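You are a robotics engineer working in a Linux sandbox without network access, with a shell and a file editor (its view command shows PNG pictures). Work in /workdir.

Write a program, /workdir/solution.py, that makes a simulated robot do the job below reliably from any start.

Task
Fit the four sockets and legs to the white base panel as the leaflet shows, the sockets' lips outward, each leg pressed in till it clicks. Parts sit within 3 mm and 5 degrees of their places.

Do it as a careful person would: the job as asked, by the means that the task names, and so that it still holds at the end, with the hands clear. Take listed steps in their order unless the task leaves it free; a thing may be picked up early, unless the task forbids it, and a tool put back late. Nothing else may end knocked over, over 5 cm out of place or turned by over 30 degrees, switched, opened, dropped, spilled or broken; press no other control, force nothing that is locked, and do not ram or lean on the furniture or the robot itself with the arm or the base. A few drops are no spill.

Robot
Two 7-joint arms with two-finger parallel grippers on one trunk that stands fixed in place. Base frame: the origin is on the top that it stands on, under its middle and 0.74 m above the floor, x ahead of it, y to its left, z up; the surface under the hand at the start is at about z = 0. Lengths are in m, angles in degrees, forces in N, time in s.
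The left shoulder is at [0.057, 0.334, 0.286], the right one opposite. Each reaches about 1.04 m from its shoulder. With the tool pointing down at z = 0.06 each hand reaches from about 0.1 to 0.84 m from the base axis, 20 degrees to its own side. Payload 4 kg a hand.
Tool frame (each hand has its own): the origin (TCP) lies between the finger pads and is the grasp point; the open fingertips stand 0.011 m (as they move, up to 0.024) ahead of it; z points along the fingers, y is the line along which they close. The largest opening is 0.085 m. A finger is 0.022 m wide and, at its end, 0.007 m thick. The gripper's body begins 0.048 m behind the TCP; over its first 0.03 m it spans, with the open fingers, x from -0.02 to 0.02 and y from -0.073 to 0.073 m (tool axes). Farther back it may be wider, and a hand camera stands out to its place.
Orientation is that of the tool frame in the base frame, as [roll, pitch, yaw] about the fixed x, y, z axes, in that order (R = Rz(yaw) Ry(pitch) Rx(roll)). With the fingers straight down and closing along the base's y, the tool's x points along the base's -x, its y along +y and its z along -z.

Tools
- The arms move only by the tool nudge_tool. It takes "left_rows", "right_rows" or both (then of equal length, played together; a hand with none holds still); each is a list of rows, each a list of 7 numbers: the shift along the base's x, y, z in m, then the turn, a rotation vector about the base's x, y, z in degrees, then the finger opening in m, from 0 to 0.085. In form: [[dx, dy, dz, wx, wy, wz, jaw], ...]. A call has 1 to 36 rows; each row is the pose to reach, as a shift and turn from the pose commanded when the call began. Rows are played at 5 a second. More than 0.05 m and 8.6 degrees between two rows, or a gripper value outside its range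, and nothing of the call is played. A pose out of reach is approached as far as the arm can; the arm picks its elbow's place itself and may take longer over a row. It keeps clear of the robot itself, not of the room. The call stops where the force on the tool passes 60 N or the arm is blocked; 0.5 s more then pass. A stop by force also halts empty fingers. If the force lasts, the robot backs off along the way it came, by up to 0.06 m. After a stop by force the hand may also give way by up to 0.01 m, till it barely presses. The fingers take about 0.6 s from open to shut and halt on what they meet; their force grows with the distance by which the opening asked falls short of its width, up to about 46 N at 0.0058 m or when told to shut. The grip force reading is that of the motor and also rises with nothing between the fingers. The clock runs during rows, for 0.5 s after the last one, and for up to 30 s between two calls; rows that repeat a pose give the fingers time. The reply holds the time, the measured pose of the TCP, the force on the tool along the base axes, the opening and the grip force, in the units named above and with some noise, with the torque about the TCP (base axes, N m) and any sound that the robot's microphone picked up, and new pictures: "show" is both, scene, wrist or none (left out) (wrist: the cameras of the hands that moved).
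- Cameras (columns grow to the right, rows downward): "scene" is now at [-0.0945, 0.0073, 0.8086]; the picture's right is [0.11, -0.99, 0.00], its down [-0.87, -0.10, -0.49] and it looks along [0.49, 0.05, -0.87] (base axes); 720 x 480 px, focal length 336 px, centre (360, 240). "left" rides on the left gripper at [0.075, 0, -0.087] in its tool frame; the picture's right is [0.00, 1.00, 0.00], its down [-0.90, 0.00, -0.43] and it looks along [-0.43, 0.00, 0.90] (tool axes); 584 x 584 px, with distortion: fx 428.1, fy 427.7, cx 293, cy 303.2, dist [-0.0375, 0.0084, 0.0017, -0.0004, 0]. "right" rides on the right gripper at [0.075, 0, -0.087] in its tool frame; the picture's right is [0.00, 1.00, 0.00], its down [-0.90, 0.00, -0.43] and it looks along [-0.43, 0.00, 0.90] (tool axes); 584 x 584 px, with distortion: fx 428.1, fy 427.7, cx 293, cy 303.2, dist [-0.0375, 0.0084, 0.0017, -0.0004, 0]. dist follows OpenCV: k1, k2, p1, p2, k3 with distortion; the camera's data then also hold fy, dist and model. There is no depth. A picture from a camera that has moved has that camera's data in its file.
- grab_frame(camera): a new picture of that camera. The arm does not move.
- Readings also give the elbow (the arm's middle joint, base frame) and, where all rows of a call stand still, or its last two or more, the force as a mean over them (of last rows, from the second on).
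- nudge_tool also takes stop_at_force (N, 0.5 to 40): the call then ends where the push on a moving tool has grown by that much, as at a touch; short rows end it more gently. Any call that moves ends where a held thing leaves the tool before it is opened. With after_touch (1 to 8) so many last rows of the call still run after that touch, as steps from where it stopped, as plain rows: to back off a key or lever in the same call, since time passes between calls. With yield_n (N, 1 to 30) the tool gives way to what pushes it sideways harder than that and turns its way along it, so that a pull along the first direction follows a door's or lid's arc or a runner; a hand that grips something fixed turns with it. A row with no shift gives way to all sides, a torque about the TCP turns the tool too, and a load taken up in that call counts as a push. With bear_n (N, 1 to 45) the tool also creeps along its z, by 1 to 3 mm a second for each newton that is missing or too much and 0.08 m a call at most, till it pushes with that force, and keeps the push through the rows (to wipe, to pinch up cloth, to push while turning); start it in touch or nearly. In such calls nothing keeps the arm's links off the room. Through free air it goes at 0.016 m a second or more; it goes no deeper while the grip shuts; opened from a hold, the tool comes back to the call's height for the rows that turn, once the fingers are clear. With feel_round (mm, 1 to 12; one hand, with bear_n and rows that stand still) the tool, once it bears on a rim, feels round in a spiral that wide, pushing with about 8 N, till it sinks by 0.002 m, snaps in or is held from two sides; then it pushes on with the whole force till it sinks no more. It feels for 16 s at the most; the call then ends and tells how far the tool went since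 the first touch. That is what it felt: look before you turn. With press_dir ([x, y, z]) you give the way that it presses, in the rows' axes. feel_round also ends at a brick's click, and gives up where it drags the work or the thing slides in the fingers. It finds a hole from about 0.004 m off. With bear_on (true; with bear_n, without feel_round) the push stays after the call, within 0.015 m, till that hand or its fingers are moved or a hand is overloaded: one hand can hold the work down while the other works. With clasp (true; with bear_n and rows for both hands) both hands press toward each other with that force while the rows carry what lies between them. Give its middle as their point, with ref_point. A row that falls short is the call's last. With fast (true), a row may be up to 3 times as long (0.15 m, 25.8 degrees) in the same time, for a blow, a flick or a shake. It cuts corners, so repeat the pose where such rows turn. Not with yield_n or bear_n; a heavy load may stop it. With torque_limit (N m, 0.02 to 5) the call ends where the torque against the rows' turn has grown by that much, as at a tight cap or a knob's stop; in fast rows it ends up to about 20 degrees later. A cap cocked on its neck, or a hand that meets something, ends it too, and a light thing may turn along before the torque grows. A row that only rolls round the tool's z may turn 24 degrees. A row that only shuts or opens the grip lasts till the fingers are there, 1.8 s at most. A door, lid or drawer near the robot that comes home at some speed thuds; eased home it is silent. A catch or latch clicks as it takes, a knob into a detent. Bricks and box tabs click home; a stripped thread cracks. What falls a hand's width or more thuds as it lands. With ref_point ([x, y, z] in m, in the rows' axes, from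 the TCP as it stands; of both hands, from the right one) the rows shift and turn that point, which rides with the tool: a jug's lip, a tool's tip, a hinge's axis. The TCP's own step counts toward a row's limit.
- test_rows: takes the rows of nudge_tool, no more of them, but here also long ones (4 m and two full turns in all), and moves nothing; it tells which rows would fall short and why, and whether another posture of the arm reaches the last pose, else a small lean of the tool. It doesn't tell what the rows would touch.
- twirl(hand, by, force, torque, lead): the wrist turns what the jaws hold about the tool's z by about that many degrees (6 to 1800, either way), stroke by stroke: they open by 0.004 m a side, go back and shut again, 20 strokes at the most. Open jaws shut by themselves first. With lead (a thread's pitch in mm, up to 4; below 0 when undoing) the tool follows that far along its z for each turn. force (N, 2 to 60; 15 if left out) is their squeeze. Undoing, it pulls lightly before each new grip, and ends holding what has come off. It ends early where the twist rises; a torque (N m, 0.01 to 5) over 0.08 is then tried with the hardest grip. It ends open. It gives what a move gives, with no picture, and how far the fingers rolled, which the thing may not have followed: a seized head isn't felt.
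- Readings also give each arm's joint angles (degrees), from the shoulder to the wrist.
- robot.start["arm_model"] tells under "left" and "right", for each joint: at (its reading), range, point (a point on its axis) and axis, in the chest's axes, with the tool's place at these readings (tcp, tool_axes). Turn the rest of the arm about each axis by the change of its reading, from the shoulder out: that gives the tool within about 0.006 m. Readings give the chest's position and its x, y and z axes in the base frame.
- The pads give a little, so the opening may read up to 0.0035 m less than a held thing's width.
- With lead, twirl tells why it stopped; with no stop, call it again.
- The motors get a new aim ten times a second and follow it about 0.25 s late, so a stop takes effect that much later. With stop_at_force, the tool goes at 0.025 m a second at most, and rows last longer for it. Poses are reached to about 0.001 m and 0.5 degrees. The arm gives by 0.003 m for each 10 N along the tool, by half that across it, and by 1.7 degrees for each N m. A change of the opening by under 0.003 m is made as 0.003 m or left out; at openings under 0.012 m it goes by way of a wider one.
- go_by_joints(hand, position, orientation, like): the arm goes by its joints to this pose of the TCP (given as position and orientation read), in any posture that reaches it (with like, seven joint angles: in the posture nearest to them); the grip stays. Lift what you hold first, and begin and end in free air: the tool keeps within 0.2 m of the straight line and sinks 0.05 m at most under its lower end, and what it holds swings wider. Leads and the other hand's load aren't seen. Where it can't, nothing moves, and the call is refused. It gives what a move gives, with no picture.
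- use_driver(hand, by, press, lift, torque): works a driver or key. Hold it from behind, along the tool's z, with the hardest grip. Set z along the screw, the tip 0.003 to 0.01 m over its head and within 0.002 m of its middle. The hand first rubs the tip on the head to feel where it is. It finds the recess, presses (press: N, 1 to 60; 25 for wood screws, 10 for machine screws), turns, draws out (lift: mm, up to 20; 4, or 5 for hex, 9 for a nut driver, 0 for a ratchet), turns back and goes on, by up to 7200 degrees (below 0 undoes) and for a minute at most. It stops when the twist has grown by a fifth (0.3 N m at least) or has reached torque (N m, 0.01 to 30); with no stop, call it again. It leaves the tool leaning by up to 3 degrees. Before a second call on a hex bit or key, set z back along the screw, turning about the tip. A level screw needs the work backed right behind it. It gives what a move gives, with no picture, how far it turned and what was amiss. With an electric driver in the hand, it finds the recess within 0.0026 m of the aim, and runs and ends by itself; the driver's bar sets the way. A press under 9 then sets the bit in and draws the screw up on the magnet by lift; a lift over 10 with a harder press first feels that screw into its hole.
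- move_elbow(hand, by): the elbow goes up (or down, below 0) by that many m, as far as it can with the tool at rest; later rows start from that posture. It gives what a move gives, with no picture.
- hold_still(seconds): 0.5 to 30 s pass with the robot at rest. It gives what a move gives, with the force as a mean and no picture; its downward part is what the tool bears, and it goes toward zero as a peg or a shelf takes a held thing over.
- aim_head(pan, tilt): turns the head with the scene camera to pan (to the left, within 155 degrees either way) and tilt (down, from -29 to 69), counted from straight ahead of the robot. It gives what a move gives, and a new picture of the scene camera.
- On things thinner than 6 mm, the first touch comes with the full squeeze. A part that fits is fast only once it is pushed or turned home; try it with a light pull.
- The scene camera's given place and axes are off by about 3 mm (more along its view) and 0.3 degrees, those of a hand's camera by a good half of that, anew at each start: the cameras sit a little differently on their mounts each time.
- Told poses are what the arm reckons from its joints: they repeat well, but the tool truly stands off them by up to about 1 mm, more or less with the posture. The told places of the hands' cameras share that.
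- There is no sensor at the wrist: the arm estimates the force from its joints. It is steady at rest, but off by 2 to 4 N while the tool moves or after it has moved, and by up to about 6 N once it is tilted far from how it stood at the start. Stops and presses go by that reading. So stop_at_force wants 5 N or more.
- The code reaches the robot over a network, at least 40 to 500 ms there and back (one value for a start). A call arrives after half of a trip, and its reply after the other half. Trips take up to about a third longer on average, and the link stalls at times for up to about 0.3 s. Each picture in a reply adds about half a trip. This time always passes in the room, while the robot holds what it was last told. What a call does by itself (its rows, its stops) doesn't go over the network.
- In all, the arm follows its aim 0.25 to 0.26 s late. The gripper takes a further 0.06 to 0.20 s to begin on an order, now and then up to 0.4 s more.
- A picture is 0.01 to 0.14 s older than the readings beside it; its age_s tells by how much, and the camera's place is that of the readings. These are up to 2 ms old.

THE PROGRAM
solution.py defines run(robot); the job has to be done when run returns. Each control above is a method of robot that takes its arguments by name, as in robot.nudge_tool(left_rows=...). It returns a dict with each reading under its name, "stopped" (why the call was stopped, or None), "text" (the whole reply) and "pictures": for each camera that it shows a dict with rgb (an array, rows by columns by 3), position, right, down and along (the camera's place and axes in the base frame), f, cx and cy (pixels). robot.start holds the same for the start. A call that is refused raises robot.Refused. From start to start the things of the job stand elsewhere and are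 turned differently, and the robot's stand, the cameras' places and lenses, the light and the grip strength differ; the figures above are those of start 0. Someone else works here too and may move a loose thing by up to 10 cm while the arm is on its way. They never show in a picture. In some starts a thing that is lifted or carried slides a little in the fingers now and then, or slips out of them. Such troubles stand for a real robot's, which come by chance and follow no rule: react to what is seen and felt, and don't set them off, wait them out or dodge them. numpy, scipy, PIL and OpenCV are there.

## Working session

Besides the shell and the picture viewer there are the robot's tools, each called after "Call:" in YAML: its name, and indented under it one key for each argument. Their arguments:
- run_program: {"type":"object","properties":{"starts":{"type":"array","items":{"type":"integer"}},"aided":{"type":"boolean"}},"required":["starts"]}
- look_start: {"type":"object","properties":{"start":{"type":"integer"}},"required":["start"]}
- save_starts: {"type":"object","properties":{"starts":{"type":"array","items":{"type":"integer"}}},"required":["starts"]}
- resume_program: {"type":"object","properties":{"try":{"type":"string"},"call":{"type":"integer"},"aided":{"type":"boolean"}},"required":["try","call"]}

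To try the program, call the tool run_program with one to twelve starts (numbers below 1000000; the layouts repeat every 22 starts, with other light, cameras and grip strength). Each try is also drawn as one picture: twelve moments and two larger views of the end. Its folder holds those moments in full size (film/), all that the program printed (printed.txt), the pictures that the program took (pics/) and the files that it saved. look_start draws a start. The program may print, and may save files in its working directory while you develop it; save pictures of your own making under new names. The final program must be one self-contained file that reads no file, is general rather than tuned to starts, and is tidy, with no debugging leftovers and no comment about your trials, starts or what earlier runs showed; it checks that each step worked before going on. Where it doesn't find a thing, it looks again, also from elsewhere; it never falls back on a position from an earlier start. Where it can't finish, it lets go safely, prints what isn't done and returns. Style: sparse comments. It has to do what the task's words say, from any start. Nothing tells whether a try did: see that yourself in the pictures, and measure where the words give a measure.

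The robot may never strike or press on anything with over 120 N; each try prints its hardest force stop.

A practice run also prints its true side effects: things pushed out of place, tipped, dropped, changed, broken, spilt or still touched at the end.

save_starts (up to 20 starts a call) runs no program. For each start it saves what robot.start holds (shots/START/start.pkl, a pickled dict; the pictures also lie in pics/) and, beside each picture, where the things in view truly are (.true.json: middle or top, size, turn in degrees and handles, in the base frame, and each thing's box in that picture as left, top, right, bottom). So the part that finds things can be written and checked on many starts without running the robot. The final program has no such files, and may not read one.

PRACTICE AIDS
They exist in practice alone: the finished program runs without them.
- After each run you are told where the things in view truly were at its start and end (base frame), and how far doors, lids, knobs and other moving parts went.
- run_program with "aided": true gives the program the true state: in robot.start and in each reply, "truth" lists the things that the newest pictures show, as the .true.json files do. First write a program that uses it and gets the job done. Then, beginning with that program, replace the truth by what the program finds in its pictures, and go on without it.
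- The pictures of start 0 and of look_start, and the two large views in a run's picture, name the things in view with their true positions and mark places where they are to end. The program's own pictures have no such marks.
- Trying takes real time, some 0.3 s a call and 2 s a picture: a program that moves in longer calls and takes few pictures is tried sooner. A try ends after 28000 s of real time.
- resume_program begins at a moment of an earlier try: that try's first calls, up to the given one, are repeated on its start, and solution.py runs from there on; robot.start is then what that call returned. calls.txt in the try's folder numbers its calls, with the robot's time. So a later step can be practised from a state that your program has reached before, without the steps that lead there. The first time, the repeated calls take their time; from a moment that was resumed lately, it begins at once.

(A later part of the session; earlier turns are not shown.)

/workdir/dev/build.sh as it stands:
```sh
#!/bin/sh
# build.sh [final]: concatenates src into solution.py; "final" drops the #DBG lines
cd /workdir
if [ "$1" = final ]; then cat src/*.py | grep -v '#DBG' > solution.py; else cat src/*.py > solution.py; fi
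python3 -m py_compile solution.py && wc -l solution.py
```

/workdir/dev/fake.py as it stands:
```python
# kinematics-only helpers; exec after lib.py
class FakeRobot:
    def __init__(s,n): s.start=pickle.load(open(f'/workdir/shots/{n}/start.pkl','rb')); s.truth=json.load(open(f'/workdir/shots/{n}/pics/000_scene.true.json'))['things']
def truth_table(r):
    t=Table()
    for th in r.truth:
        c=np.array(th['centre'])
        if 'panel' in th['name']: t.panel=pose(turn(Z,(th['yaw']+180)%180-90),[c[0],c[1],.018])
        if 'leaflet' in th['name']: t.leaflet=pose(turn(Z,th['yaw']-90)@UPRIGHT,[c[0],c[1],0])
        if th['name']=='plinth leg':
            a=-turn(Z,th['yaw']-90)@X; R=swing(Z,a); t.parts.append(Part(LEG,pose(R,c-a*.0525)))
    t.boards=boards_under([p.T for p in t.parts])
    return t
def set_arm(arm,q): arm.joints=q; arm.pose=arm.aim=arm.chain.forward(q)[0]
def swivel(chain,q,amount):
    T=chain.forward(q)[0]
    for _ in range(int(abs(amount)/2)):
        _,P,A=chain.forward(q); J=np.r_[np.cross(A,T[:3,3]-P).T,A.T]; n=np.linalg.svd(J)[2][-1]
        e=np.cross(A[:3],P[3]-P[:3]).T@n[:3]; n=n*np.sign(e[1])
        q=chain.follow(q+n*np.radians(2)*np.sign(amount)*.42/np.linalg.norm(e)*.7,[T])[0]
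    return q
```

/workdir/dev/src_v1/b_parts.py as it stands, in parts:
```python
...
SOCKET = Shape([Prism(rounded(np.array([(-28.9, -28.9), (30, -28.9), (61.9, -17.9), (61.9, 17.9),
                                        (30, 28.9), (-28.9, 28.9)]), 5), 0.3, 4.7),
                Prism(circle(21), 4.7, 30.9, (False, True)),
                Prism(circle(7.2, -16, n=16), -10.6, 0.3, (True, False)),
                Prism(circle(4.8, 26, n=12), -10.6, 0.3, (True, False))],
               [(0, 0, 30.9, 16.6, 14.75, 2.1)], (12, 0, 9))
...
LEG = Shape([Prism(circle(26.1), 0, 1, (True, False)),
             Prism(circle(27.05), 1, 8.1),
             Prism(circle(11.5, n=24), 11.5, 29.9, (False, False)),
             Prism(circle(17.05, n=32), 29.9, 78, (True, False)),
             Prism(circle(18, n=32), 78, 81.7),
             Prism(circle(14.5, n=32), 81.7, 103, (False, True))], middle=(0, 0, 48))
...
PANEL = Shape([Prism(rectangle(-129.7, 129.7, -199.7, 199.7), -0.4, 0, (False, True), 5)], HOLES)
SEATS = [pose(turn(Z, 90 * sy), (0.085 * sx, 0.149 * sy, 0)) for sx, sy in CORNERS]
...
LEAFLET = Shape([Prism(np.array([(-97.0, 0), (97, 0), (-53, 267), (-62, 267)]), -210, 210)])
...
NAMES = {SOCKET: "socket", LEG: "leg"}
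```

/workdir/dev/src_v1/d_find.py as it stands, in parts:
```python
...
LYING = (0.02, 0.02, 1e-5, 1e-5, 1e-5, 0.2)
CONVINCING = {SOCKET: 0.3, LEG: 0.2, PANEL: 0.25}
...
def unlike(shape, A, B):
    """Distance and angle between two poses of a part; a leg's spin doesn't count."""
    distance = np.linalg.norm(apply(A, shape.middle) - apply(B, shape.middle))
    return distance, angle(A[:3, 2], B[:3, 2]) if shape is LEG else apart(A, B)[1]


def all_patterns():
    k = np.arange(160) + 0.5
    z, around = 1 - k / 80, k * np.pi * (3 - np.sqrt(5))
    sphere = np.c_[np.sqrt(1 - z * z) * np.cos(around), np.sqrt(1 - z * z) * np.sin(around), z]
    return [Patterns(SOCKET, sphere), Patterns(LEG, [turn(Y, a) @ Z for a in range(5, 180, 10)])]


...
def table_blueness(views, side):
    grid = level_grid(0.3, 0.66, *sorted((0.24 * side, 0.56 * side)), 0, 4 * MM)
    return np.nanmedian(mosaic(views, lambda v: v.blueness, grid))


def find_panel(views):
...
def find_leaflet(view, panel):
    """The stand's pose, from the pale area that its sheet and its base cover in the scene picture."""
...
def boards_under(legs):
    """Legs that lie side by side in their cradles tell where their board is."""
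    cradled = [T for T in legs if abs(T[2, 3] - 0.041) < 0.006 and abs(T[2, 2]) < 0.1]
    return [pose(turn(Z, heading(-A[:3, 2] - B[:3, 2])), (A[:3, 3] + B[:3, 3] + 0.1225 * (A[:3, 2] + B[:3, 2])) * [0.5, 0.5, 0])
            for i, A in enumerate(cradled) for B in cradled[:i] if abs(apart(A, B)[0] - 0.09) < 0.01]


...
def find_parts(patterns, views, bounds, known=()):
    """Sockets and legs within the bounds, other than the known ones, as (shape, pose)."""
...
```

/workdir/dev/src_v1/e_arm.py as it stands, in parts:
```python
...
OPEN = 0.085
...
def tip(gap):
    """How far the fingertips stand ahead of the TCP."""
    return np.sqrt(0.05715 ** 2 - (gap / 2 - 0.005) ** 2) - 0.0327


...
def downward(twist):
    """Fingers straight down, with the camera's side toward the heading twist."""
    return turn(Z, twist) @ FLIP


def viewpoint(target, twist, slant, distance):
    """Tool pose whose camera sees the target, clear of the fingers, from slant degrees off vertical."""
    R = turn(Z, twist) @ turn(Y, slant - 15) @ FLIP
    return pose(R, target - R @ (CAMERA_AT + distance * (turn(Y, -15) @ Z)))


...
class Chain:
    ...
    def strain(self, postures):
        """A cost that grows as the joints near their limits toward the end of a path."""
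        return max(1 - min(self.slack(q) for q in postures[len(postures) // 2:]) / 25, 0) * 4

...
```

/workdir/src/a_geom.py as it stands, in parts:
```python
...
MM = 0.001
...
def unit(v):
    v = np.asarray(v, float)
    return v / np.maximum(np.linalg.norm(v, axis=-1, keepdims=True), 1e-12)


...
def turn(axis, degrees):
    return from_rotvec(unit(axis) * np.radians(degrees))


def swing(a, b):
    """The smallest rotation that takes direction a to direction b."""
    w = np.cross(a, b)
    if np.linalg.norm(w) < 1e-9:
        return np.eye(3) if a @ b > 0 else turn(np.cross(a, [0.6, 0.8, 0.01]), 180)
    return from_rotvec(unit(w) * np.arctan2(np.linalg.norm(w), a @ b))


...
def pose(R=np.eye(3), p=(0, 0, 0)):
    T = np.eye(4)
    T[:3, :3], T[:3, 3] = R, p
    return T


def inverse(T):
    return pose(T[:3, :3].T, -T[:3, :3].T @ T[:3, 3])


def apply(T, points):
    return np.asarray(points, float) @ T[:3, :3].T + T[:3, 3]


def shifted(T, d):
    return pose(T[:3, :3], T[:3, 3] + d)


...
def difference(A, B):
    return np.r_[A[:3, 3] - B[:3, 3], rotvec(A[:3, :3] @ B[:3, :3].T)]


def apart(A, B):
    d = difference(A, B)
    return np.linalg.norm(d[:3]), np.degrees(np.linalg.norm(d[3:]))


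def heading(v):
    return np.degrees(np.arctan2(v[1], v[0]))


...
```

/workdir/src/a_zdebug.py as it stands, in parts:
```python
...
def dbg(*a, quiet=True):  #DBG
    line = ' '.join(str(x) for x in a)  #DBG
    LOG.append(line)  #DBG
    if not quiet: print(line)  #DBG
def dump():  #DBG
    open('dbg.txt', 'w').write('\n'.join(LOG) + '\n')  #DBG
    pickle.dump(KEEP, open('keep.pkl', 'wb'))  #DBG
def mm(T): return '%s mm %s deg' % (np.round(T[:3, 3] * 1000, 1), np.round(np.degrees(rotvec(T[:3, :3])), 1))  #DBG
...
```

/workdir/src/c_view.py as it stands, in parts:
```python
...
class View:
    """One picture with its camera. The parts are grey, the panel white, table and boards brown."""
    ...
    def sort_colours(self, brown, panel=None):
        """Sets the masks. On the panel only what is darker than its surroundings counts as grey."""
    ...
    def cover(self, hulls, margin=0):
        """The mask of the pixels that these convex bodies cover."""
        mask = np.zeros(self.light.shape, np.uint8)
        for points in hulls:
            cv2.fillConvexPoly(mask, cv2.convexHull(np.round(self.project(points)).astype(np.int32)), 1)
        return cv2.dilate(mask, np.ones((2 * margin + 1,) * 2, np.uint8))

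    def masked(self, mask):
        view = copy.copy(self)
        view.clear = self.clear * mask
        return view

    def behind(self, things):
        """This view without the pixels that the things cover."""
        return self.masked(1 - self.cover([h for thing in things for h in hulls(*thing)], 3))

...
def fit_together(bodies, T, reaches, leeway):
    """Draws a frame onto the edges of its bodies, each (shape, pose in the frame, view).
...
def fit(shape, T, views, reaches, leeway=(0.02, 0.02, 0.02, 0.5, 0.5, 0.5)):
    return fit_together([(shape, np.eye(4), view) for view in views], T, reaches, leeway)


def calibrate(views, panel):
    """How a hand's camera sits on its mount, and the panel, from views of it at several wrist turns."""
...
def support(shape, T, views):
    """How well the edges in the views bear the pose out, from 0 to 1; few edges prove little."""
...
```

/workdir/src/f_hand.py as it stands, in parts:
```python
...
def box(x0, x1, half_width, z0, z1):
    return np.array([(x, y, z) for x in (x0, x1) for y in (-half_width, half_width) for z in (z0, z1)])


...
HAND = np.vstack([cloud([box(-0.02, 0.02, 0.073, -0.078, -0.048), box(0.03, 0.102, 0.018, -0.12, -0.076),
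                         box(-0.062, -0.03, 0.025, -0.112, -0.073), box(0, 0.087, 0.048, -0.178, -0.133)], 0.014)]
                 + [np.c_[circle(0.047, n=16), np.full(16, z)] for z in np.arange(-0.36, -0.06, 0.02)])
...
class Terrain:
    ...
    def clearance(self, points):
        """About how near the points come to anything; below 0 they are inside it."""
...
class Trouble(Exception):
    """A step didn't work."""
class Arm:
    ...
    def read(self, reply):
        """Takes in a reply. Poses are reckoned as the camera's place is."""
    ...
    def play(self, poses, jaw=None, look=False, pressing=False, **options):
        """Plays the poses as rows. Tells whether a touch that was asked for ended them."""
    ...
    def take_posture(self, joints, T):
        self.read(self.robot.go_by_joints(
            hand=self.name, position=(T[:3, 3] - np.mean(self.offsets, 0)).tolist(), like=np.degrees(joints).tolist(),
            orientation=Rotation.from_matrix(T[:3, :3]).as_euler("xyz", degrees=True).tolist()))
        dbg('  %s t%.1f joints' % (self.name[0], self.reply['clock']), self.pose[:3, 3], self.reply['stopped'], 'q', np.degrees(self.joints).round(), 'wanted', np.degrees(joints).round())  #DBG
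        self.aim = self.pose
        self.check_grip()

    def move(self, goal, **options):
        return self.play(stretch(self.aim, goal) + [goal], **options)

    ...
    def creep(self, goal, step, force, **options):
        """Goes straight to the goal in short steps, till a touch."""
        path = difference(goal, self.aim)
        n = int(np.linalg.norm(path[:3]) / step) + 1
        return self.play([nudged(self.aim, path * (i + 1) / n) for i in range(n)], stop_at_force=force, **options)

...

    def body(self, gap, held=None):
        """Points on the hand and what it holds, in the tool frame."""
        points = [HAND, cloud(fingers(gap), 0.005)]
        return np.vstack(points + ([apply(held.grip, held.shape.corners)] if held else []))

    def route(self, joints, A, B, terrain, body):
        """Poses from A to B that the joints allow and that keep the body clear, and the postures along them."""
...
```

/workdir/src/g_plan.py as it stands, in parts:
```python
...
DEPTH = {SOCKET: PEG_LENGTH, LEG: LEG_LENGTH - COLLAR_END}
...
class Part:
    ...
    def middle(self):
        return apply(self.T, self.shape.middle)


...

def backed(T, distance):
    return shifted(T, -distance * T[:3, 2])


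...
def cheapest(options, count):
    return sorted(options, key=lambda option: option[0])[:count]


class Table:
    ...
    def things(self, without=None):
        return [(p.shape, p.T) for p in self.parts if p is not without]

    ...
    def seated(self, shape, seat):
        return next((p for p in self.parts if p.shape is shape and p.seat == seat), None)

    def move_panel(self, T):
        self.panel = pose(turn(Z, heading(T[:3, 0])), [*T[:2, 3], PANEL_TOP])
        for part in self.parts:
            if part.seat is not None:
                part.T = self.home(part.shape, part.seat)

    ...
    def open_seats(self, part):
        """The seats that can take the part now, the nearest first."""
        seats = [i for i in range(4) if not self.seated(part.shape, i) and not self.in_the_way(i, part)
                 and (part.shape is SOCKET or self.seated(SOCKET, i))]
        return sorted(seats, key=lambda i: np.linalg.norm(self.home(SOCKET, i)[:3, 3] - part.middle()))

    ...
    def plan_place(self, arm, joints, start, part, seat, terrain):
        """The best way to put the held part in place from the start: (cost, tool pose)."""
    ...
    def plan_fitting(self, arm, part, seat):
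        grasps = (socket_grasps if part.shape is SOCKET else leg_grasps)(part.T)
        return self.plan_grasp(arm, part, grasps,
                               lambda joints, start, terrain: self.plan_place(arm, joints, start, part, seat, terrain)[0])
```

```bash
cd /workdir && (python3 dev/t_legs.py "range(1,22)" "[0]" > /tmp/legs.txt &) ; cat > src/h_job.py <<'E'


# ---------------------------------------------------------------- the job

SEAT_NAMES = ("near left", "far left", "near right", "far right")
HOLE_AREA = box(-0.03, 0.04, 0.014, 0, 0.001)


class Job(Table):
    def __init__(self, robot):
        super().__init__()
        self.robot, self.patterns = robot, all_patterns()
        self.arms = [Arm(robot, "left", 1), Arm(robot, "right", -1)]
        self.clicked, self.pressed = set(), [0] * 4
        self.read_scene(robot.start)
        self.centre = self.panel[0, 3]
        self.unseen = self.arms[::-1]

    # ------------------------------------------------------------ moving

    def go(self, arm, goal, **options):
        poses, _ = arm.route(arm.joints, arm.aim, goal, self.terrain(), arm.body(arm.gap, arm.held))
        if poses is None:
            raise Trouble("the %s arm has no way there" % arm.name)
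        arm.play(poses + [goal], **options)

    def park(self, arm):
        """Takes the arm to its side of the table, in the posture that it had there at first."""
        spot = pose(downward(0), (self.centre - 0.04, 0.47 * arm.side, 0.32))
        try:
            if apart(arm.aim, spot)[0] > 0.01:
                self.go(arm, spot)
        except Trouble:
            if arm.rest is None:
                raise
            lowest = apply(arm.aim, arm.body(arm.gap, arm.held))[:, 2].min()
            arm.move(shifted(arm.aim, Z * max(0.2 - lowest, 0.01)))
        if arm.rest is None:
            arm.rest = arm.joints
        elif np.degrees(np.abs(arm.joints - arm.rest).max()) > 10:
            arm.take_posture(arm.rest, spot)

    # ------------------------------------------------------------ looking

    def read_scene(self, reply):
        scene = View(reply["pictures"]["scene"])
        scene.sort_colours(np.mean([table_blueness([scene], side) for side in (1, -1)]))
        self.move_panel(find_panel([scene]))
        self.leaflet = find_leaflet(scene, self.panel)

    def look(self, arm, sights):
        """Views from those of the sights, each (target, twist, slant, distance), that the arm can reach."""
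        views = []
        for target, twist, slant, distance in sights:
            goal = viewpoint(np.array(target), twist * arm.side, slant, distance)
            poses, _ = arm.route(arm.joints, arm.aim, goal, self.terrain(), arm.body(arm.gap, arm.held))
            if poses:
                arm.play(poses + [goal], look=True)
                views.append(arm.view().behind([(LEAFLET, self.leaflet)] + arm.load()))
        if not views:
            raise Trouble("the %s arm can't get a view" % arm.name)
        return views

    def overview(self, arm):
        return [((self.centre + 0.01, y * arm.side, 0), twist, slant, 0.5)
                for y, twist, slant in ((0.2, -90, 15), (0.3, 0, 0), (0.38, 90, 15))]

    def set_up(self, arm):
        """Surveys the arm's side and learns how its camera sits and how it renders the table."""
        end = apply(self.panel, (0, 0.15 * arm.side, 0))
        views = self.look(arm, [(end, -90, 15, 0.27)] + self.overview(arm) + [(end, 90, 15, 0.27)])
        brown = table_blueness(views, arm.side)
        for view in views:
            view.sort_colours(brown)
        mount, panel = calibrate(views, fit(PANEL, self.panel, views, (15, 10, 6, 4), LYING))
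        dbg('mount', mm(mount), 'panel', mm(panel), 'support', np.array([support(PANEL, panel, [v]) for v in views]))  #DBG
        if min(support(PANEL, panel, [view]) for view in views) < CONVINCING[PANEL]:
            raise Trouble("the views of the panel don't agree")
        arm.mount, arm.brown = mount, brown
        self.move_panel(panel)
        return views[1:-1] or views

    def survey(self, arm):
        """Finds the panel and the parts on the arm's side anew."""
        last = self.panel
        self.read_scene(self.robot.grab_frame(camera="scene"))
        if arm.brown is None:
            views = self.set_up(arm)
        else:
            views = self.look(arm, self.overview(arm))
            fits = [fit(PANEL, T, views, (15, 10, 6, 4, 2, 1.5), LYING) for T in (last, self.panel)]
            self.move_panel(max(fits, key=lambda T: support(PANEL, T, views)))
            dbg('panel', mm(self.panel), 'support %.2f' % support(PANEL, self.panel, views))  #DBG
        for view in views:
            view.sort_colours(arm.brown, self.panel)
        self.parts = [p for p in self.parts if p.seat is not None or p.middle()[1] * arm.side < 0]
        for seat in range(4):
            if SEATS[seat][1, 3] * arm.side > 0:
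                self.inspect_seat(seat, views)
        self.take_stock(views, (self.centre - 0.24, self.centre + 0.24, *sorted((-0.02 * arm.side, 0.6 * arm.side))))
        self.park(arm)

    def inspect_seat(self, seat, views):
        """Sees whether the seat has its socket and its leg."""
        for shape in (LEG, SOCKET):
            known, home = self.seated(shape, seat), self.home(shape, seat)
            if known:
                self.parts.remove(known)
            free = [view.behind([(p.shape, p.T) for p in self.parts if p.shape is LEG and p.seat is not None]) for view in views]
            T = fit(shape, home, free, (3, 2, 1.5, 1), (0.003,) * 3 + (0.05,) * 3)
            distance, turned = unlike(shape, T, home)
            rating = support(shape, T, free)
            dbg('seat', seat, NAMES[shape], 'known' if known else '', 'off %.1f mm %.1f deg rating %.2f' % (distance * 1000, turned, rating))  #DBG
            if rating > CONVINCING[shape] * (0.6 if known else 1) and distance < 0.004 and turned < 5:
                self.parts.append(Part(shape, home, seat))
            elif shape is LEG:
                self.clicked.discard(seat)
                self.pressed[seat] = 0

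    def take_stock(self, views, bounds):
        for shape, T in find_parts(self.patterns, views, bounds, self.things()):
            self.parts.append(Part(shape, T))
            dbg('found', NAMES[shape], mm(T))  #DBG
        legs = [p.T for p in self.parts if p.shape is LEG and p.seat is None]
        found = boards_under(legs)
        self.boards = found + [T for T in self.boards if all(T[1, 3] * U[1, 3] < 0 for U in found)]

    def track_panel(self, arm, view, seat):
        """Fits the panel with its sockets to the view and checks the seat. Returns the panel's pose as seen."""
        view, bodies = view.behind([(LEAFLET, self.leaflet)] + arm.load()), []
        for i in range(4):
            if self.seated(SOCKET, i):
                bodies.append((SOCKET, SEATS[i], view.behind([t for t in self.things() if t[0] is LEG])))
        bare = view.behind(self.things())
        T = fit_together(bodies + [(PANEL, np.eye(4), bare)], self.panel, (6, 4, 2.5, 1.5, 1, 0.7),
                         (0.02, 0.02, 0.0007, 0.002, 0.002, 0.2))
        if self.seated(SOCKET, seat):
            rating = support(SOCKET, T @ SEATS[seat], [bodies[0][2]])
        else:
            rating = support(PANEL, T, [bare.masked(bare.cover([apply(T @ SEATS[seat], HOLE_AREA)]))])
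        dbg('panel moved', mm(inverse(self.panel) @ T), 'support %.2f seat %.2f' % (support(PANEL, T, [bare]), rating))  #DBG
        if rating < 0.15:
            raise Trouble("the %s seat isn't as expected" % SEAT_NAMES[seat])
        self.move_panel(T)
        return T

    def check_lying(self, arm, part):
        """The part's pose in the picture at hand."""
        view = arm.view(self.panel)
        T = fit(part.shape, part.T, [view], (5, 3, 2, 1.5, 1), (0.003,) * 3 + (0.05,) * 3)
        rating = support(part.shape, T, [view])
        dbg('lying', part.name, 'moved', (difference(T, part.T) * np.r_[[1e3] * 3, [57.3] * 3]).round(1), 'rating %.2f' % rating)  #DBG
        if rating < 0.6 * CONVINCING[part.shape]:
            raise Trouble("the %s isn't where it was" % part.name)
        return T

    def check_held(self, arm):
        """Finds how the part sits in the fingers now; it may have slid or swung."""
        part, view = arm.held, arm.view(self.panel)
        plain = copy.copy(view)
        plain.grey = np.maximum(view.grey, 0.4)
        tried = []
        for slides, pivots, enough in (((0, 0.004), (0, -6, 6), 0.27), (np.arange(-0.004, 0.021, 0.004), range(-30, 31, 10), 0.18)):
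            for slide in slides:
                for pivot in pivots:
                    T = shifted(arm.pose @ pose(turn(Y, pivot)) @ part.grip, -Z * slide)
                    T = fit(part.shape, T, [plain], (3, 2, 1.2, 0.8, 0.6, 0.5))
                    if abs((inverse(arm.pose) @ T)[1, 3] - part.grip[1, 3]) < 0.003:
                        tried.append((support(part.shape, T, [plain]), T))
            rating, T = max(tried, key=lambda t: t[0], default=(0, None))
            if rating > enough:
                dbg('held', part.name, 'slid', ((inverse(arm.pose) @ T - part.grip)[:3, 3] * 1e3).round(1), 'turned %.1f' % unlike(part.shape, inverse(arm.pose) @ T, part.grip)[1], 'ratings', np.array([t[0] for t in tried[:6]]).round(2), len(tried))  #DBG
                part.grip = inverse(arm.pose) @ T
                return view
        raise Trouble("can't make out the %s in the fingers" % part.name)

    # ------------------------------------------------------------ handling

    def pick(self, arm, part, grip):
        self.mishaps.append(part.T @ inverse(grip))
        for distance, jaw in ((0.08, OPEN), (0.04, part.width + 0.022)):
            self.go(arm, backed(part.T @ inverse(grip), distance), jaw=jaw, look=True)
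            T = self.check_lying(arm, part)
            part.T = same_spin(T, part.T) if part.shape is LEG else T
        if arm.creep(part.T @ inverse(grip), 0.005, 10):
            raise Trouble("the fingers met something on their way to the %s" % part.name)
        arm.grip(part.width - 0.009)
        if abs(arm.gap - part.width) > 0.0025:
            raise Trouble("the fingers didn't get the %s" % part.name)
        arm.held, part.grip = part, grip
        self.parts.remove(part)
        arm.move(shifted(arm.aim, Z * 0.06), look=True)
        self.check_held(arm)
        self.mishaps.pop()

    def insert(self, arm, seat):
        """Puts the held part into its seat and lets go."""
        part = arm.held
        _, tool = self.plan_place(arm, arm.joints, arm.aim, part, seat, self.terrain())
        if tool is None:
            raise Trouble("can't bring the %s to its place as it is held" % part.name)
        place, depth = inverse(self.panel) @ tool @ part.grip, DEPTH[part.shape]
        if part.shape is SOCKET:
            sight = shifted(tool, unit(tool[:3, 0] * [1, 1, 0]) * -0.06 + Z * 0.05)
        else:
            sight = viewpoint(apply(self.home(SOCKET, seat), 0.02 * Z), heading(tool[:3, 2]), -38, 0.3)
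        self.go(arm, sight, look=True)
        last = part.grip
        panel = self.track_panel(arm, self.check_held(arm), seat)

        def above(height):
            grip = same_spin(part.grip, last) if part.shape is LEG else part.grip
            return shifted(panel @ place, Z * height) @ inverse(grip)

        self.go(arm, above(depth + 0.012), look=True)
        self.check_held(arm)
        arm.move(above(depth + 0.005))
        clicks = arm.clicks
        arm.creep(above(-0.004), 0.0015, 10, look=True)
        self.check_held(arm)
        height = (arm.pose @ part.grip)[2, 3] - (panel @ place)[2, 3]
        dbg('%s %d height %.1f' % (part.name, seat, height * 1000))  #DBG
        if height > depth / 3:
            self.mishaps.append(tool)
            raise Trouble("the %s didn't go in" % part.name)
        arm.held = None
        arm.grip(part.width + 0.02)
        part.T, part.seat = self.home(part.shape, seat), seat
        self.parts.append(part)
        if arm.clicks > clicks and part.shape is LEG:
            self.clicked.add(seat)
        arm.move(backed(arm.aim, 0.07), jaw=OPEN, look=True)
        distance, turned = unlike(part.shape, self.check_lying(arm, part), part.T)
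        if distance > 0.005 or turned > 5:
            raise Trouble("the %s doesn't sit right" % part.name)

    def press(self, arm, seat):
        """Presses a leg home with shut fingers, harder and harder till it clicks."""
        sole, terrain, body, options = self.home(LEG, seat)[:3, 3], self.terrain(), arm.body(OPEN), []
        for twist in range(0, 360, 30):
            T = pose(downward(twist), sole + Z * (tip(0) + 0.025))
            poses, postures = arm.route(arm.joints, arm.aim, T, terrain, body)
            if poses and terrain.clearance(apply(shifted(T, -Z * 0.025), HAND)) > 0.01:
                options.append((arm.chain.strain(postures[-1:]) + len(poses) / 30, T))
        if not options:
            raise Trouble("can't get above the %s leg" % SEAT_NAMES[seat])
        self.go(arm, cheapest(options, 1)[0][1], jaw=0)
        arm.play([arm.aim] * 2)
        idle, clicks = arm.force[2], arm.clicks
        touched = arm.creep(shifted(arm.aim, -Z * 0.033), 0.002, 8)
        dbg('touch at %.1f' % ((arm.pose[2, 3] - tip(0) - sole[2]) * 1000))  #DBG
        if not touched or abs(arm.pose[2, 3] - tip(0) - sole[2]) > 0.008:
            raise Trouble("the %s leg isn't as expected" % SEAT_NAMES[seat])
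        self.pressed[seat] += 1
        for _ in range(10):
            missing = 52 - max(arm.force[2] - idle, arm.force[2])
            if arm.clicks > clicks or missing < 2:
                break
            step = -Z * min(missing, 12) * 0.28 * MM
            arm.play([shifted(arm.aim, step * k) for k in (0.5, 1, 1)], pressing=True)
        dbg('press %d' % seat, 'force %.0f' % (arm.force[2] - idle), 'click' if arm.clicks > clicks else 'NO CLICK', 'at %.1f' % ((arm.pose[2, 3] - tip(0) - sole[2]) * 1000), quiet=False)  #DBG
        if arm.clicks > clicks:
            self.clicked.add(seat)
        arm.move(shifted(arm.pose, Z * 0.04))
        arm.play([arm.aim], OPEN)

    def withdraw(self, arm):
        """Gets the hand out of whatever it was doing."""
        if arm.held is None and arm.aim[2, 3] < 0.2:
            arm.grip(max(arm.jaw, arm.gap + 0.012))
            arm.move(backed(arm.aim, 0.05))
        arm.move(shifted(arm.aim, Z * (0.04 if arm.aim[2, 3] < 0.25 else 0)), jaw=None if arm.held else OPEN)

    # ------------------------------------------------------------ the order of work

    def arms_for(self, point):
        return sorted(self.arms, key=lambda arm: -arm.side * point[1])

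    def choose(self, shape):
        """A loose part of this shape, with an arm and a grip that get it into a seat."""
        choices = []
        for part in self.parts:
            if part.shape is shape and part.seat is None:
                for seat in self.open_seats(part):
                    target = self.home(shape, seat)[:3, 3]
                    for rank, arm in enumerate(self.arms_for(part.middle() + 0.5 * target)):
                        choices.append((np.linalg.norm(target - part.middle()) * 4 + 2 * rank, arm, part, seat))
        best = np.inf, None
        for cost, arm, part, seat in cheapest(choices, 16):
            if cost + 2 > best[0]:
                break
            effort, grip = self.plan_fitting(arm, part, seat)
            dbg('plan', arm.name, part.name, part.middle(), seat, 'cost %.2f + %.2f' % (cost, effort), self.notes if grip is not None else '')  #DBG
            if cost + effort < best[0]:
                best = cost + effort, (arm, part, grip, seat)
        return best[1]

    def advance(self):
        """Does the next step. Tells whether there was one."""
        for arm in self.arms:
            self.busy = arm
            self.park(arm)
        while self.unseen:
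            self.busy = self.unseen[0]
            self.survey(self.busy)
            self.unseen.pop(0)
        for arm in self.arms:
            if arm.held:
                self.busy = arm
                self.insert(arm, self.open_seats(arm.held)[0])
                return True
        for seat in range(4):
            if self.seated(LEG, seat) and seat not in self.clicked and self.pressed[seat] < 2:
                self.busy = self.arms_for(SEATS[seat][:3, 3])[0]
                self.press(self.busy, seat)
                return True
        for shape in (SOCKET, LEG):
            choice = self.choose(shape)
            if choice:
                self.busy, part, grip, seat = choice
                dbg('== step', self.busy.name, part.name, part.middle(), seat, mm(grip))  #DBG
                self.pick(self.busy, part, grip)
                self.insert(self.busy, seat)
                if shape is LEG and seat not in self.clicked:
                    self.press(self.busy, seat)
                return True
        return False

    def missing(self):
        return (["the %s %s" % (SEAT_NAMES[i], NAMES[shape]) for shape in (SOCKET, LEG) for i in range(4) if not self.seated(shape, i)]
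                + ["the click of the %s leg" % SEAT_NAMES[i] for i in range(4) if self.seated(LEG, i) and i not in self.clicked])

    def work(self):
        inspected = False
        for _ in range(24):
            try:
                if self.advance():
                    inspected = False
                elif inspected:
                    break
                else:
                    inspected, self.unseen = True, list(self.arms)
            except (Trouble, self.robot.Refused) as trouble:
                print("%s; looking again" % trouble)
                dbg('!! t%.0f' % self.busy.reply['clock'], trouble)  #DBG
                self.unseen = [self.busy] + [arm for arm in self.unseen if arm is not self.busy]
                try:
                    self.withdraw(self.busy)
                except (Trouble, self.robot.Refused) as trouble:
                    print(trouble)
        print("Not done: " + ", ".join(self.missing()) if self.missing() else "Done: four sockets and four legs are in.")


def run(robot):
    try:  #DBG
        Job(robot).work()
    finally:  #DBG
        dump()  #DBG
E
python3 - <<'E'
s=open('/workdir/src/f_hand.py').read()
s=s.replace('''    def body(self''','''    def load(self):
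        return [(self.held.shape, self.pose @ self.held.grip)] if self.held else []

    def body(self''',1)
open('/workdir/src/f_hand.py','w').write(s)
s=open('/workdir/src/g_plan.py').read()
s=s.replace('''def backed(''','''def same_spin(T, like):
    """A leg's pose T, spun about its own axis to be as near to the pose like as it can."""
    return pose(swing(like[:3, 2], T[:3, 2]) @ like[:3, :3], T[:3, 3])


def backed(''',1)
open('/workdir/src/g_plan.py','w').write(s)
E
sleep 60; cat /tmp/legs.txt; dev/build.sh
```

```text
1 0 l1 0.3 sl68 h-71 q6 13 q2 82 | l0 1.2 sl76 h-95 q6 35 q2 85 | r3 0.0 sl68 h-70 q6 12 q2 78 | r2 0.8 sl68 h-94 q6 36 q2 67
2 0 l1 0.2 sl68 h-72 q6 19 q2 88 | l0 0.7 sl68 h-96 q6 41 q2 88 | r3 0.1 sl68 h-64 q6 -1 q2 83 | r2 0.6 sl68 h-100 q6 33 q2 78
3 0 l1 0.2 sl68 h-78 q6 17 q2 84 | l0 0.7 sl68 h-102 q6 34 q2 81 | r3 0.1 sl68 h-76 q6 22 q2 78 | r2 0.9 sl68 h-100 q6 39 q2 71
4 0 l1 0.5 sl68 h-64 q6 2 q2 83 | l0 1.0 sl68 h-100 q6 40 q2 71 | r3 0.0 sl68 h-67 q6 3 q2 83 | r2 0.6 sl68 h-103 q6 41 q2 74
5 0 l1 0.0 sl68 h-69 q6 9 q2 82 | l0 0.8 sl68 h-93 q6 29 q2 75 | r3 0.1 sl68 h-74 q6 19 q2 79 | r2 0.6 sl68 h-98 q6 37 q2 72
6 0 l1 0.0 sl68 h-69 q6 7 q2 85 | l0 0.6 sl68 h-105 q6 42 q2 88 | r3 0.9 sl68 h-66 q6 8 q2 81 | r2 1.0 sl76 h-90 q6 37 q2 79
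7 0 l1 0.0 sl68 h-66 q6 3 q2 83 | l0 0.6 sl68 h-102 q6 40 q2 77 | r3 0.0 sl68 h-68 q6 7 q2 83 | r2 0.7 sl68 h-104 q6 42 q2 77
8 0 l1 0.6 sl68 h-67 q6 6 q2 82 | l0 1.2 sl68 h-103 q6 45 q2 70 | r3 1.1 sl68 h-65 q6 1 q2 83 | r2 1.2 sl76 h-101 q6 41 q2 91
9 0 l1 0.1 sl68 h-74 q6 24 q2 87 | l0 0.6 sl68 h-98 q6 40 q2 85 | r3 0.0 sl68 h-70 q6 11 q2 84 | r2 0.4 sl68 h-94 q6 31 q2 82
10 0 l1 0.0 sl68 h-66 q6 3 q2 83 | l0 0.6 sl68 h-102 q6 41 q2 73 | r3 0.1 sl68 h-65 q6 1 q2 83 | r2 0.5 sl68 h-101 q6 41 q2 69
11 0 l1 0.1 sl68 h-67 q6 5 q2 84 | l0 0.7 sl68 h-103 q6 43 q2 86 | r3 0.0 sl68 h-68 q6 5 q2 82 | r2 0.6 sl68 h-104 q6 40 q2 73
12 0 l1 0.1 sl68 h-65 q6 9 q2 82 | l0 0.6 sl68 h-89 q6 31 q2 74 | r3 0.0 sl68 h-67 q6 4 q2 81 | r2 0.7 sl68 h-91 q6 29 q2 69
13 0 l1 0.1 sl68 h-73 q6 14 q2 80 | l0 0.8 sl68 h-97 q6 31 q2 73 | r3 0.1 sl68 h-66 q6 7 q2 81 | r2 0.7 sl68 h-90 q6 33 q2 71
14 0 l1 0.9 sl68 h-80 q6 41 q2 63 | l0 1.3 sl68 h-104 q6 48 q2 60 | r3 0.0 sl68 h-66 q6 5 q2 82 | r2 0.5 sl68 h-90 q6 32 q2 71
15 0 l1 0.4 sl68 h-66 q6 -4 q2 83 | l0 0.6 sl68 h-102 q6 34 q2 75 | r3 0.2 sl68 h-66 q6 5 q2 83 | r2 0.6 sl68 h-102 q6 41 q2 76
16 0 l1 1.3 sl83 h-66 q6 18 q2 97 | l0 1.4 sl83 h-78 q6 23 q2 92 | r3 0.9 sl76 h-64 q6 17 q2 90 | r2 0.8 sl76 h-76 q6 21 q2 86
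17 0 l1 0.1 sl68 h-65 q6 3 q2 84 | l0 0.7 sl68 h-101 q6 41 q2 87 | r3 0.1 sl68 h-65 q6 5 q2 82 | r2 0.8 sl68 h-89 q6 27 q2 74
18 0 l1 0.0 sl68 h-66 q6 3 q2 83 | l0 0.6 sl68 h-102 q6 40 q2 75 | r3 0.5 sl68 h-67 q6 5 q2 83 | r2 1.2 sl68 h-103 q6 41 q2 78
19 0 l1 0.0 sl68 h-66 q6 0 q2 83 | l0 0.6 sl68 h-102 q6 37 q2 89 | r3 0.9 sl68 h-66 q6 8 q2 83 | r2 1.0 sl76 h-90 q6 35 q2 87
20 0 l1 0.2 sl68 h-66 q6 4 q2 84 | l0 0.8 sl68 h-102 q6 42 q2 88 | r3 0.1 sl68 h-70 q6 11 q2 81 | r2 1.3 sl76 h-94 q6 35 q2 81
21 0 l1 0.0 sl68 h-68 q6 12 q2 85 | l0 0.4 sl68 h-92 q6 33 q2 82 | r3 0.1 sl68 h-74 q6 19 q2 75 | r2 0.5 sl68 h-98 q6 38 q2 67
1401 solution.py
```

Call:
run_program:
  starts: [0]

```text
start 0: the program ran to its end; ended at 514 s after 187 calls; force stops 0; side effects: none; picture: runs/014_start0/film.png
truly, at the start (base frame, m): cabinet base panel middle [0.465, 0.0, 0.009], turned 90.0 degrees; leg socket middle [0.46, -0.445, 0.034], turned 35.0 degrees; leg socket middle [0.346, -0.291, 0.021], turned 19.0 degrees; leg socket middle [0.422, 0.269, 0.035], turned -128.0 degrees; leg socket middle [0.364, 0.43, 0.03], turned -111.0 degrees; plinth leg middle [0.579, -0.383, 0.041], turned 103.0 degrees; plinth leg middle [0.558, -0.296, 0.041], turned 103.0 degrees; plinth leg middle [0.55, 0.295, 0.041], turned 90.0 degrees; plinth leg middle [0.55, 0.385, 0.041], turned 90.0 degrees; leg parts board middle [0.5, -0.356, 0.02], turned 103.0 degrees; leg parts board middle [0.48, 0.34, 0.02], turned 90.0 degrees; leg leaflet middle [0.172, 0.011, 0.133], turned 92.0 degrees
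truly, at the end (base frame, m): cabinet base panel middle [0.465, 0.0, 0.009], turned 90.0 degrees; leg socket middle [0.55, -0.167, 0.028], turned -90.0 degrees; leg socket middle [0.38, -0.167, 0.028], turned -90.0 degrees; leg socket middle [0.38, 0.167, 0.028], turned 90.0 degrees; leg socket middle [0.55, 0.166, 0.028], turned 90.0 degrees; plinth leg middle [0.38, -0.15, 0.079], turned 36.0 degrees; plinth leg middle [0.55, -0.15, 0.079], turned 163.0 degrees; plinth leg middle [0.55, 0.15, 0.079], turned 21.0 degrees; plinth leg middle [0.38, 0.15, 0.079], turned -11.0 degrees; leg parts board middle [0.48, 0.34, 0.02], turned 90.0 degrees; leg parts board middle [0.502, -0.355, 0.02], turned 103.0 degrees
press 1 force 34 click at 0.8
press 3 force 32 click at -1.4
press 0 force 28 click at 0.6
the leg left the fingers; looking again
press 2 force 31 click at -1.2
Done: four sockets and four legs are in.
```

```bash
cd /workdir
grep -v "^  " runs/014_start0/dbg.txt | grep -v "^seed\|^found\|^plan\|^lying" | sed -e 's/  */ /g' | cut -c1-150 | tail -95; grep -B6 -A3 '!!' runs/014_start0/dbg.txt | sed -e 's/  */ /g' | cut -c1-260
```

```text
mount [ 0.4 -0.9 -3.5] mm [-0.2 0.1 0. ] deg panel [464.8 -1.4 16.9] mm [ 0.1 0. -0.1] deg support [0.703 0.761 0.758 0.786 0.757]
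seat 2 leg off 1.8 mm 1.2 deg rating 0.01
seat 2 socket off 0.8 mm 0.6 deg rating 0.01
seat 3 leg off 2.8 mm 2.6 deg rating 0.01
seat 3 socket off 1.1 mm 0.6 deg rating 0.01
mount [-0.6 -0.9 -0.4] mm [-0.1 0.2 -0.1] deg panel [465.1 -0.6 18.4] mm [-0.2 -0. 0. ] deg support [0.718 0.758 0.752 0.754 0.782]
seat 0 leg off 1.9 mm 1.4 deg rating 0.01
seat 0 socket off 0.4 mm 0.6 deg rating 0.01
seat 1 leg off 2.0 mm 2.5 deg rating 0.01
seat 1 socket off 0.5 mm 0.4 deg rating 0.01
== step left socket [0.425 0.271 0.034] 0 [ 0. 0. 34.3] mm [180. 0. 0.] deg
held socket slid [-0. 0.3 -0.4] turned 0.6 ratings [0.49 0.49 0.49 0.32 0.49 0.31] 6
held socket slid [-0.2 -0. 0.1] turned 0.4 ratings [0.48 0.48 0.48 0.29 0.48 0.3 ] 6
panel moved [0.1 0.2 0.2] mm [ 0. 0. -0.] deg support 0.48 seat 0.28
held socket slid [-0.2 0. 0. ] turned 0.2 ratings [0.46 0.45 0.45 0.31 0.45 0.31] 6
held socket slid [-0. 0.1 0.2] turned 0.0 ratings [0.49 0.49 0.49 0.33 0.49 0.33] 6
socket 0 height -0.4
== step right socket [ 0.342 -0.293 0.019] 2 [ 3.6 0. 35.9] mm [-159.8 -66.2 21. ] deg
held socket slid [-0.1 -0.1 -0.3] turned 0.6 ratings [0.55 0.55 0.55 0.3 0.34 0.27] 6
held socket slid [ 0.1 -0.1 0.1] turned 0.2 ratings [0.48 0.37 0.47 0.29 0.32 0.24] 6
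panel moved [-0.2 -0.7 -0.7] mm [ 0.1 -0. -0.2] deg support 0.44 seat 0.34
held socket slid [ 0.1 -0.2 0.1] turned 0.2 ratings [0.45 0.27 0.45 0.22 0.44 0.24] 6
held socket slid [-0.1 0.4 0.2] turned 0.6 ratings [0.45 0.44 0.44 0.27 0.29 0.27] 6
socket 2 height -0.6
== step right socket [ 0.455 -0.448 0.032] 3 [-0. 0. 34.3] mm [180. 0. 0.] deg
held socket slid [-0.3 -0.3 -0.1] turned 1.0 ratings [0.52 0.52 0.52 0.34 0.52 0.33] 6
held socket slid [ 0.2 -0. 0. ] turned 0.2 ratings [0.54 0.54 0.54 0.54 0.54 0.34] 6
panel moved [-0.4 0.2 -0.3] mm [0. 0. 0.] deg support 0.44 seat 0.26
held socket slid [ 0.1 -0.1 0. ] turned 0.1 ratings [0.53 0.53 0.53 0.53 0.53 0.34] 6
held socket slid [-0.1 0.1 -0.2] turned 0.1 ratings [0.52 0.52 0.52 0.35 0.52 0.34] 6
socket 3 height -0.4
== step left socket [0.366 0.432 0.027] 1 [-3.6 -0. 35.9] mm [-134.8 103.5 -17.8] deg
held socket slid [ 0.4 0.1 -0.2] turned 0.3 ratings [0.52 0.52 0.52 0.52 0.52 0.27] 6
held socket slid [1.2 0.7 1. ] turned 5.5 ratings [0.51 0.41 0.51 0.51 0.41 0.51] 6
panel moved [ 0.7 0.5 -0. ] mm [-0. 0. 0.2] deg support 0.47 seat 0.39
held socket slid [-0.1 0. -0. ] turned 0.2 ratings [0.5 0.5 0.5 0.5 0.5 0.29] 6
held socket slid [-0.1 0. -0.1] turned 0.4 ratings [0.5 0.5 0.5 0.5 0.5 0.27] 6
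socket 1 height 0.1
== step left leg [0.554 0.293 0.041] 1 [ 4.6 0. -1.9] mm [ 88.6 -19.3 -131.4] deg
held leg slid [-1.1 0.1 1.4] turned 0.7 ratings [0.39 0.37 0.24 0.26 0.28 0.17] 6
held leg slid [ 0.6 0.3 -0.1] turned 0.1 ratings [0.4 0.41 0.25 0.4 0.41 0.23] 6
panel moved [-0.1 -1.1 1. ] mm [-0.2 0. -0.1] deg support 0.67 seat 0.52
held leg slid [-4.1 -0.1 1.7] turned 1.3 ratings [0.38 0.25 0.33 0.38 0.27 0.29] 6
held leg slid [-0. 0. -0.1] turned 0.1 ratings [0.36 0.31 0.29 0.37 0.31 0.26] 6
leg 1 height 1.4
touch at 2.3
press 1 force 34 click at 0.8
== step right leg [ 0.562 -0.295 0.039] 3 [ 4.6 -0. -1.9] mm [-87.6 -20.7 129.9] deg
held leg slid [-0.4 -0.2 0.8] turned 0.6 ratings [0.38 0.34 0.25 0.28 0.21 0.15] 6
held leg slid [ 0. 0.4 -0.1] turned 0.1 ratings [0.41 0.3 0.25 0.4 0.31 0.21] 6
panel moved [-0.4 1.5 -1.6] mm [-0. -0.1 -0.1] deg support 0.68 seat 0.57
held leg slid [-0. -0.1 -0.1] turned 0.3 ratings [0.38 0.25 0.26 0.36 0.3 0.24] 6
held leg slid [-0.1 -0.1 0.1] turned 0.5 ratings [0.34 0.24 0.27 0.35 0.27 0.25] 6
leg 3 height 2.1
touch at -0.2
press 3 force 32 click at -1.4
== step left leg [0.554 0.383 0.04 ] 0 [ 4.6 0. -1.9] mm [-96.4 -7.6 142.9] deg
held leg slid [-1.1 0.3 1.2] turned 0.9 ratings [0.36 0.36 0.24 0.21 0.27 0.2 ] 6
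held leg slid [ 0.3 0. -0.2] turned 0.1 ratings [0.41 0.31 0.28 0.42 0.31 0.3 ] 6
panel moved [-0.3 -1.6 0.6] mm [-0.1 0.1 0. ] deg support 0.70 seat 0.52
held leg slid [-0.1 0.1 0.2] turned 0.3 ratings [0.4 0.3 0.28 0.32 0.37 0.27] 6
held leg slid [ 0.2 0. -0.2] turned 0.4 ratings [0.37 0.32 0.25 0.38 0.32 0.27] 6
leg 0 height 1.7
touch at 1.9
press 0 force 28 click at 0.6
== step right leg [ 0.582 -0.383 0.04 ] 2 [ 4.9 0. -1.2] mm [ 89.6 -32.3 -114.6] deg
held leg slid [-0.1 -0. 0.7] turned 0.3 ratings [0.4 0.41 0.29 0.28 0.28 0.12] 6
!! t386 the leg left the fingers
panel [465.1 -1.7 18. ] mm [ 0. 0. -0.1] deg support 0.28
seat 2 leg off 0.5 mm 1.4 deg rating 0.07
seat 2 socket known off 2.0 mm 0.2 deg rating 0.48
seat 3 leg known off 1.6 mm 0.5 deg rating 0.36
seat 3 socket known off 2.1 mm 1.4 deg rating 0.50
== step right leg [ 0.49 -0.394 0.033] 2 [ 4.6 0. -1.9] mm [-98.1 -4.6 145.5] deg
held leg slid [-0.8 0.1 4.2] turned 2.5 ratings [0.21 0.16 0.22 0.29 0.21 0.19] 6
held leg slid [ 0.1 0.1 -0.4] turned 0.9 ratings [0.39 0.22 0.24 0.38 0.23 0.24] 6
panel moved [-0.6 1.4 -0.9] mm [-0. 0.1 0.1] deg support 0.68 seat 0.54
held leg slid [-0.2 0.1 -0. ] turned 0.2 ratings [0.36 0.28 0.24 0.37 0.31 0.25] 6
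held leg slid [ 0.1 0. -0.1] turned 0.3 ratings [0.35 0.24 0.25 0.34 0.29 0.24] 6
leg 2 height 1.7
touch at 0.3
press 2 force 31 click at -1.2
panel [465.2 -1. 18. ] mm [ 0. 0. -0.1] deg support 0.25
seat 0 leg known off 0.6 mm 0.1 deg rating 0.38
seat 0 socket known off 0.5 mm 1.3 deg rating 0.40
seat 1 leg known off 0.8 mm 0.5 deg rating 0.34
seat 1 socket known off 0.5 mm 1.6 deg rating 0.50
panel [464.8 -1.8 18. ] mm [ 0. 0. -0.] deg support 0.25
seat 2 leg known off 1.1 mm 0.2 deg rating 0.40
seat 2 socket known off 1.7 mm 1.0 deg rating 0.37
seat 3 leg known off 1.2 mm 0.5 deg rating 0.36
seat 3 socket known off 1.5 mm 1.8 deg rating 0.50
 r t379.1 n9 [ 0.624 -0.372 0.039] off [-0.6 0.2 -0.1 -0.2 0.3 0.2] F [-1.7 0.8 0.1] gap 0.0749 {'stop_at_force': 10} q [-7, 62, -11, 57, 14, 77, 8]
 r t381.0 n4 [ 0.625 -0.372 0.039] off [ 0. 0.3 0.3 -0.1 0.1 0.1] F [-1.7 0.9 0.2] gap 0.0528 q [-7, 62, -11, 57, 14, 77, 8]
 r t382.6 n4 [ 0.625 -0.372 0.099] off [-0. 0. -0.2 -0. -0. -0. ] F [-1.3 1.1 -0.6] gap 0.0528 q [-7, 58, -11, 55, 13, 84, 9]
 view #61
held leg slid [-0.1 -0. 0.7] turned 0.3 ratings [0.4 0.41 0.29 0.28 0.28 0.12] 6
 r t385.8 n24 [ 0.527 -0.345 0.142] off [129.8 -34.8 -20. -36.3 32.7 -34.6] F [-1.6 -0.8 0.7] gap 0.0437 stopped in row 11 (right hand): the held thing left the tool; the commanded pose is now th q [-32, 46, -34, 82, 4, 71, 51]
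!! t386 the leg left the fingers
 r t387.8 n4 [ 0.527 -0.345 0.142] off [-0.4 0.1 0.2 0. -0. 0. ] F [-1.6 -1. -0.5] gap 0.0555 q [-32, 46, -34, 82, 4, 71, 51]
 r t389.3 n4 [ 0.536 -0.362 0.188] off [-0.4 -0.1 -0.3 0. -0. 0. ] F [-1.5 0.8 0.5] gap 0.0555 q [-33, 44, -34, 75, 4, 79, 52]
 r t390.8 n4 [ 0.536 -0.362 0.228] off [ 0.3 0.4 -0.3 0. -0. 0. ] F [-0.3 -0.4 0.2] gap 0.0851 q [-33, 42, -35, 72, 2, 84, 52]
```

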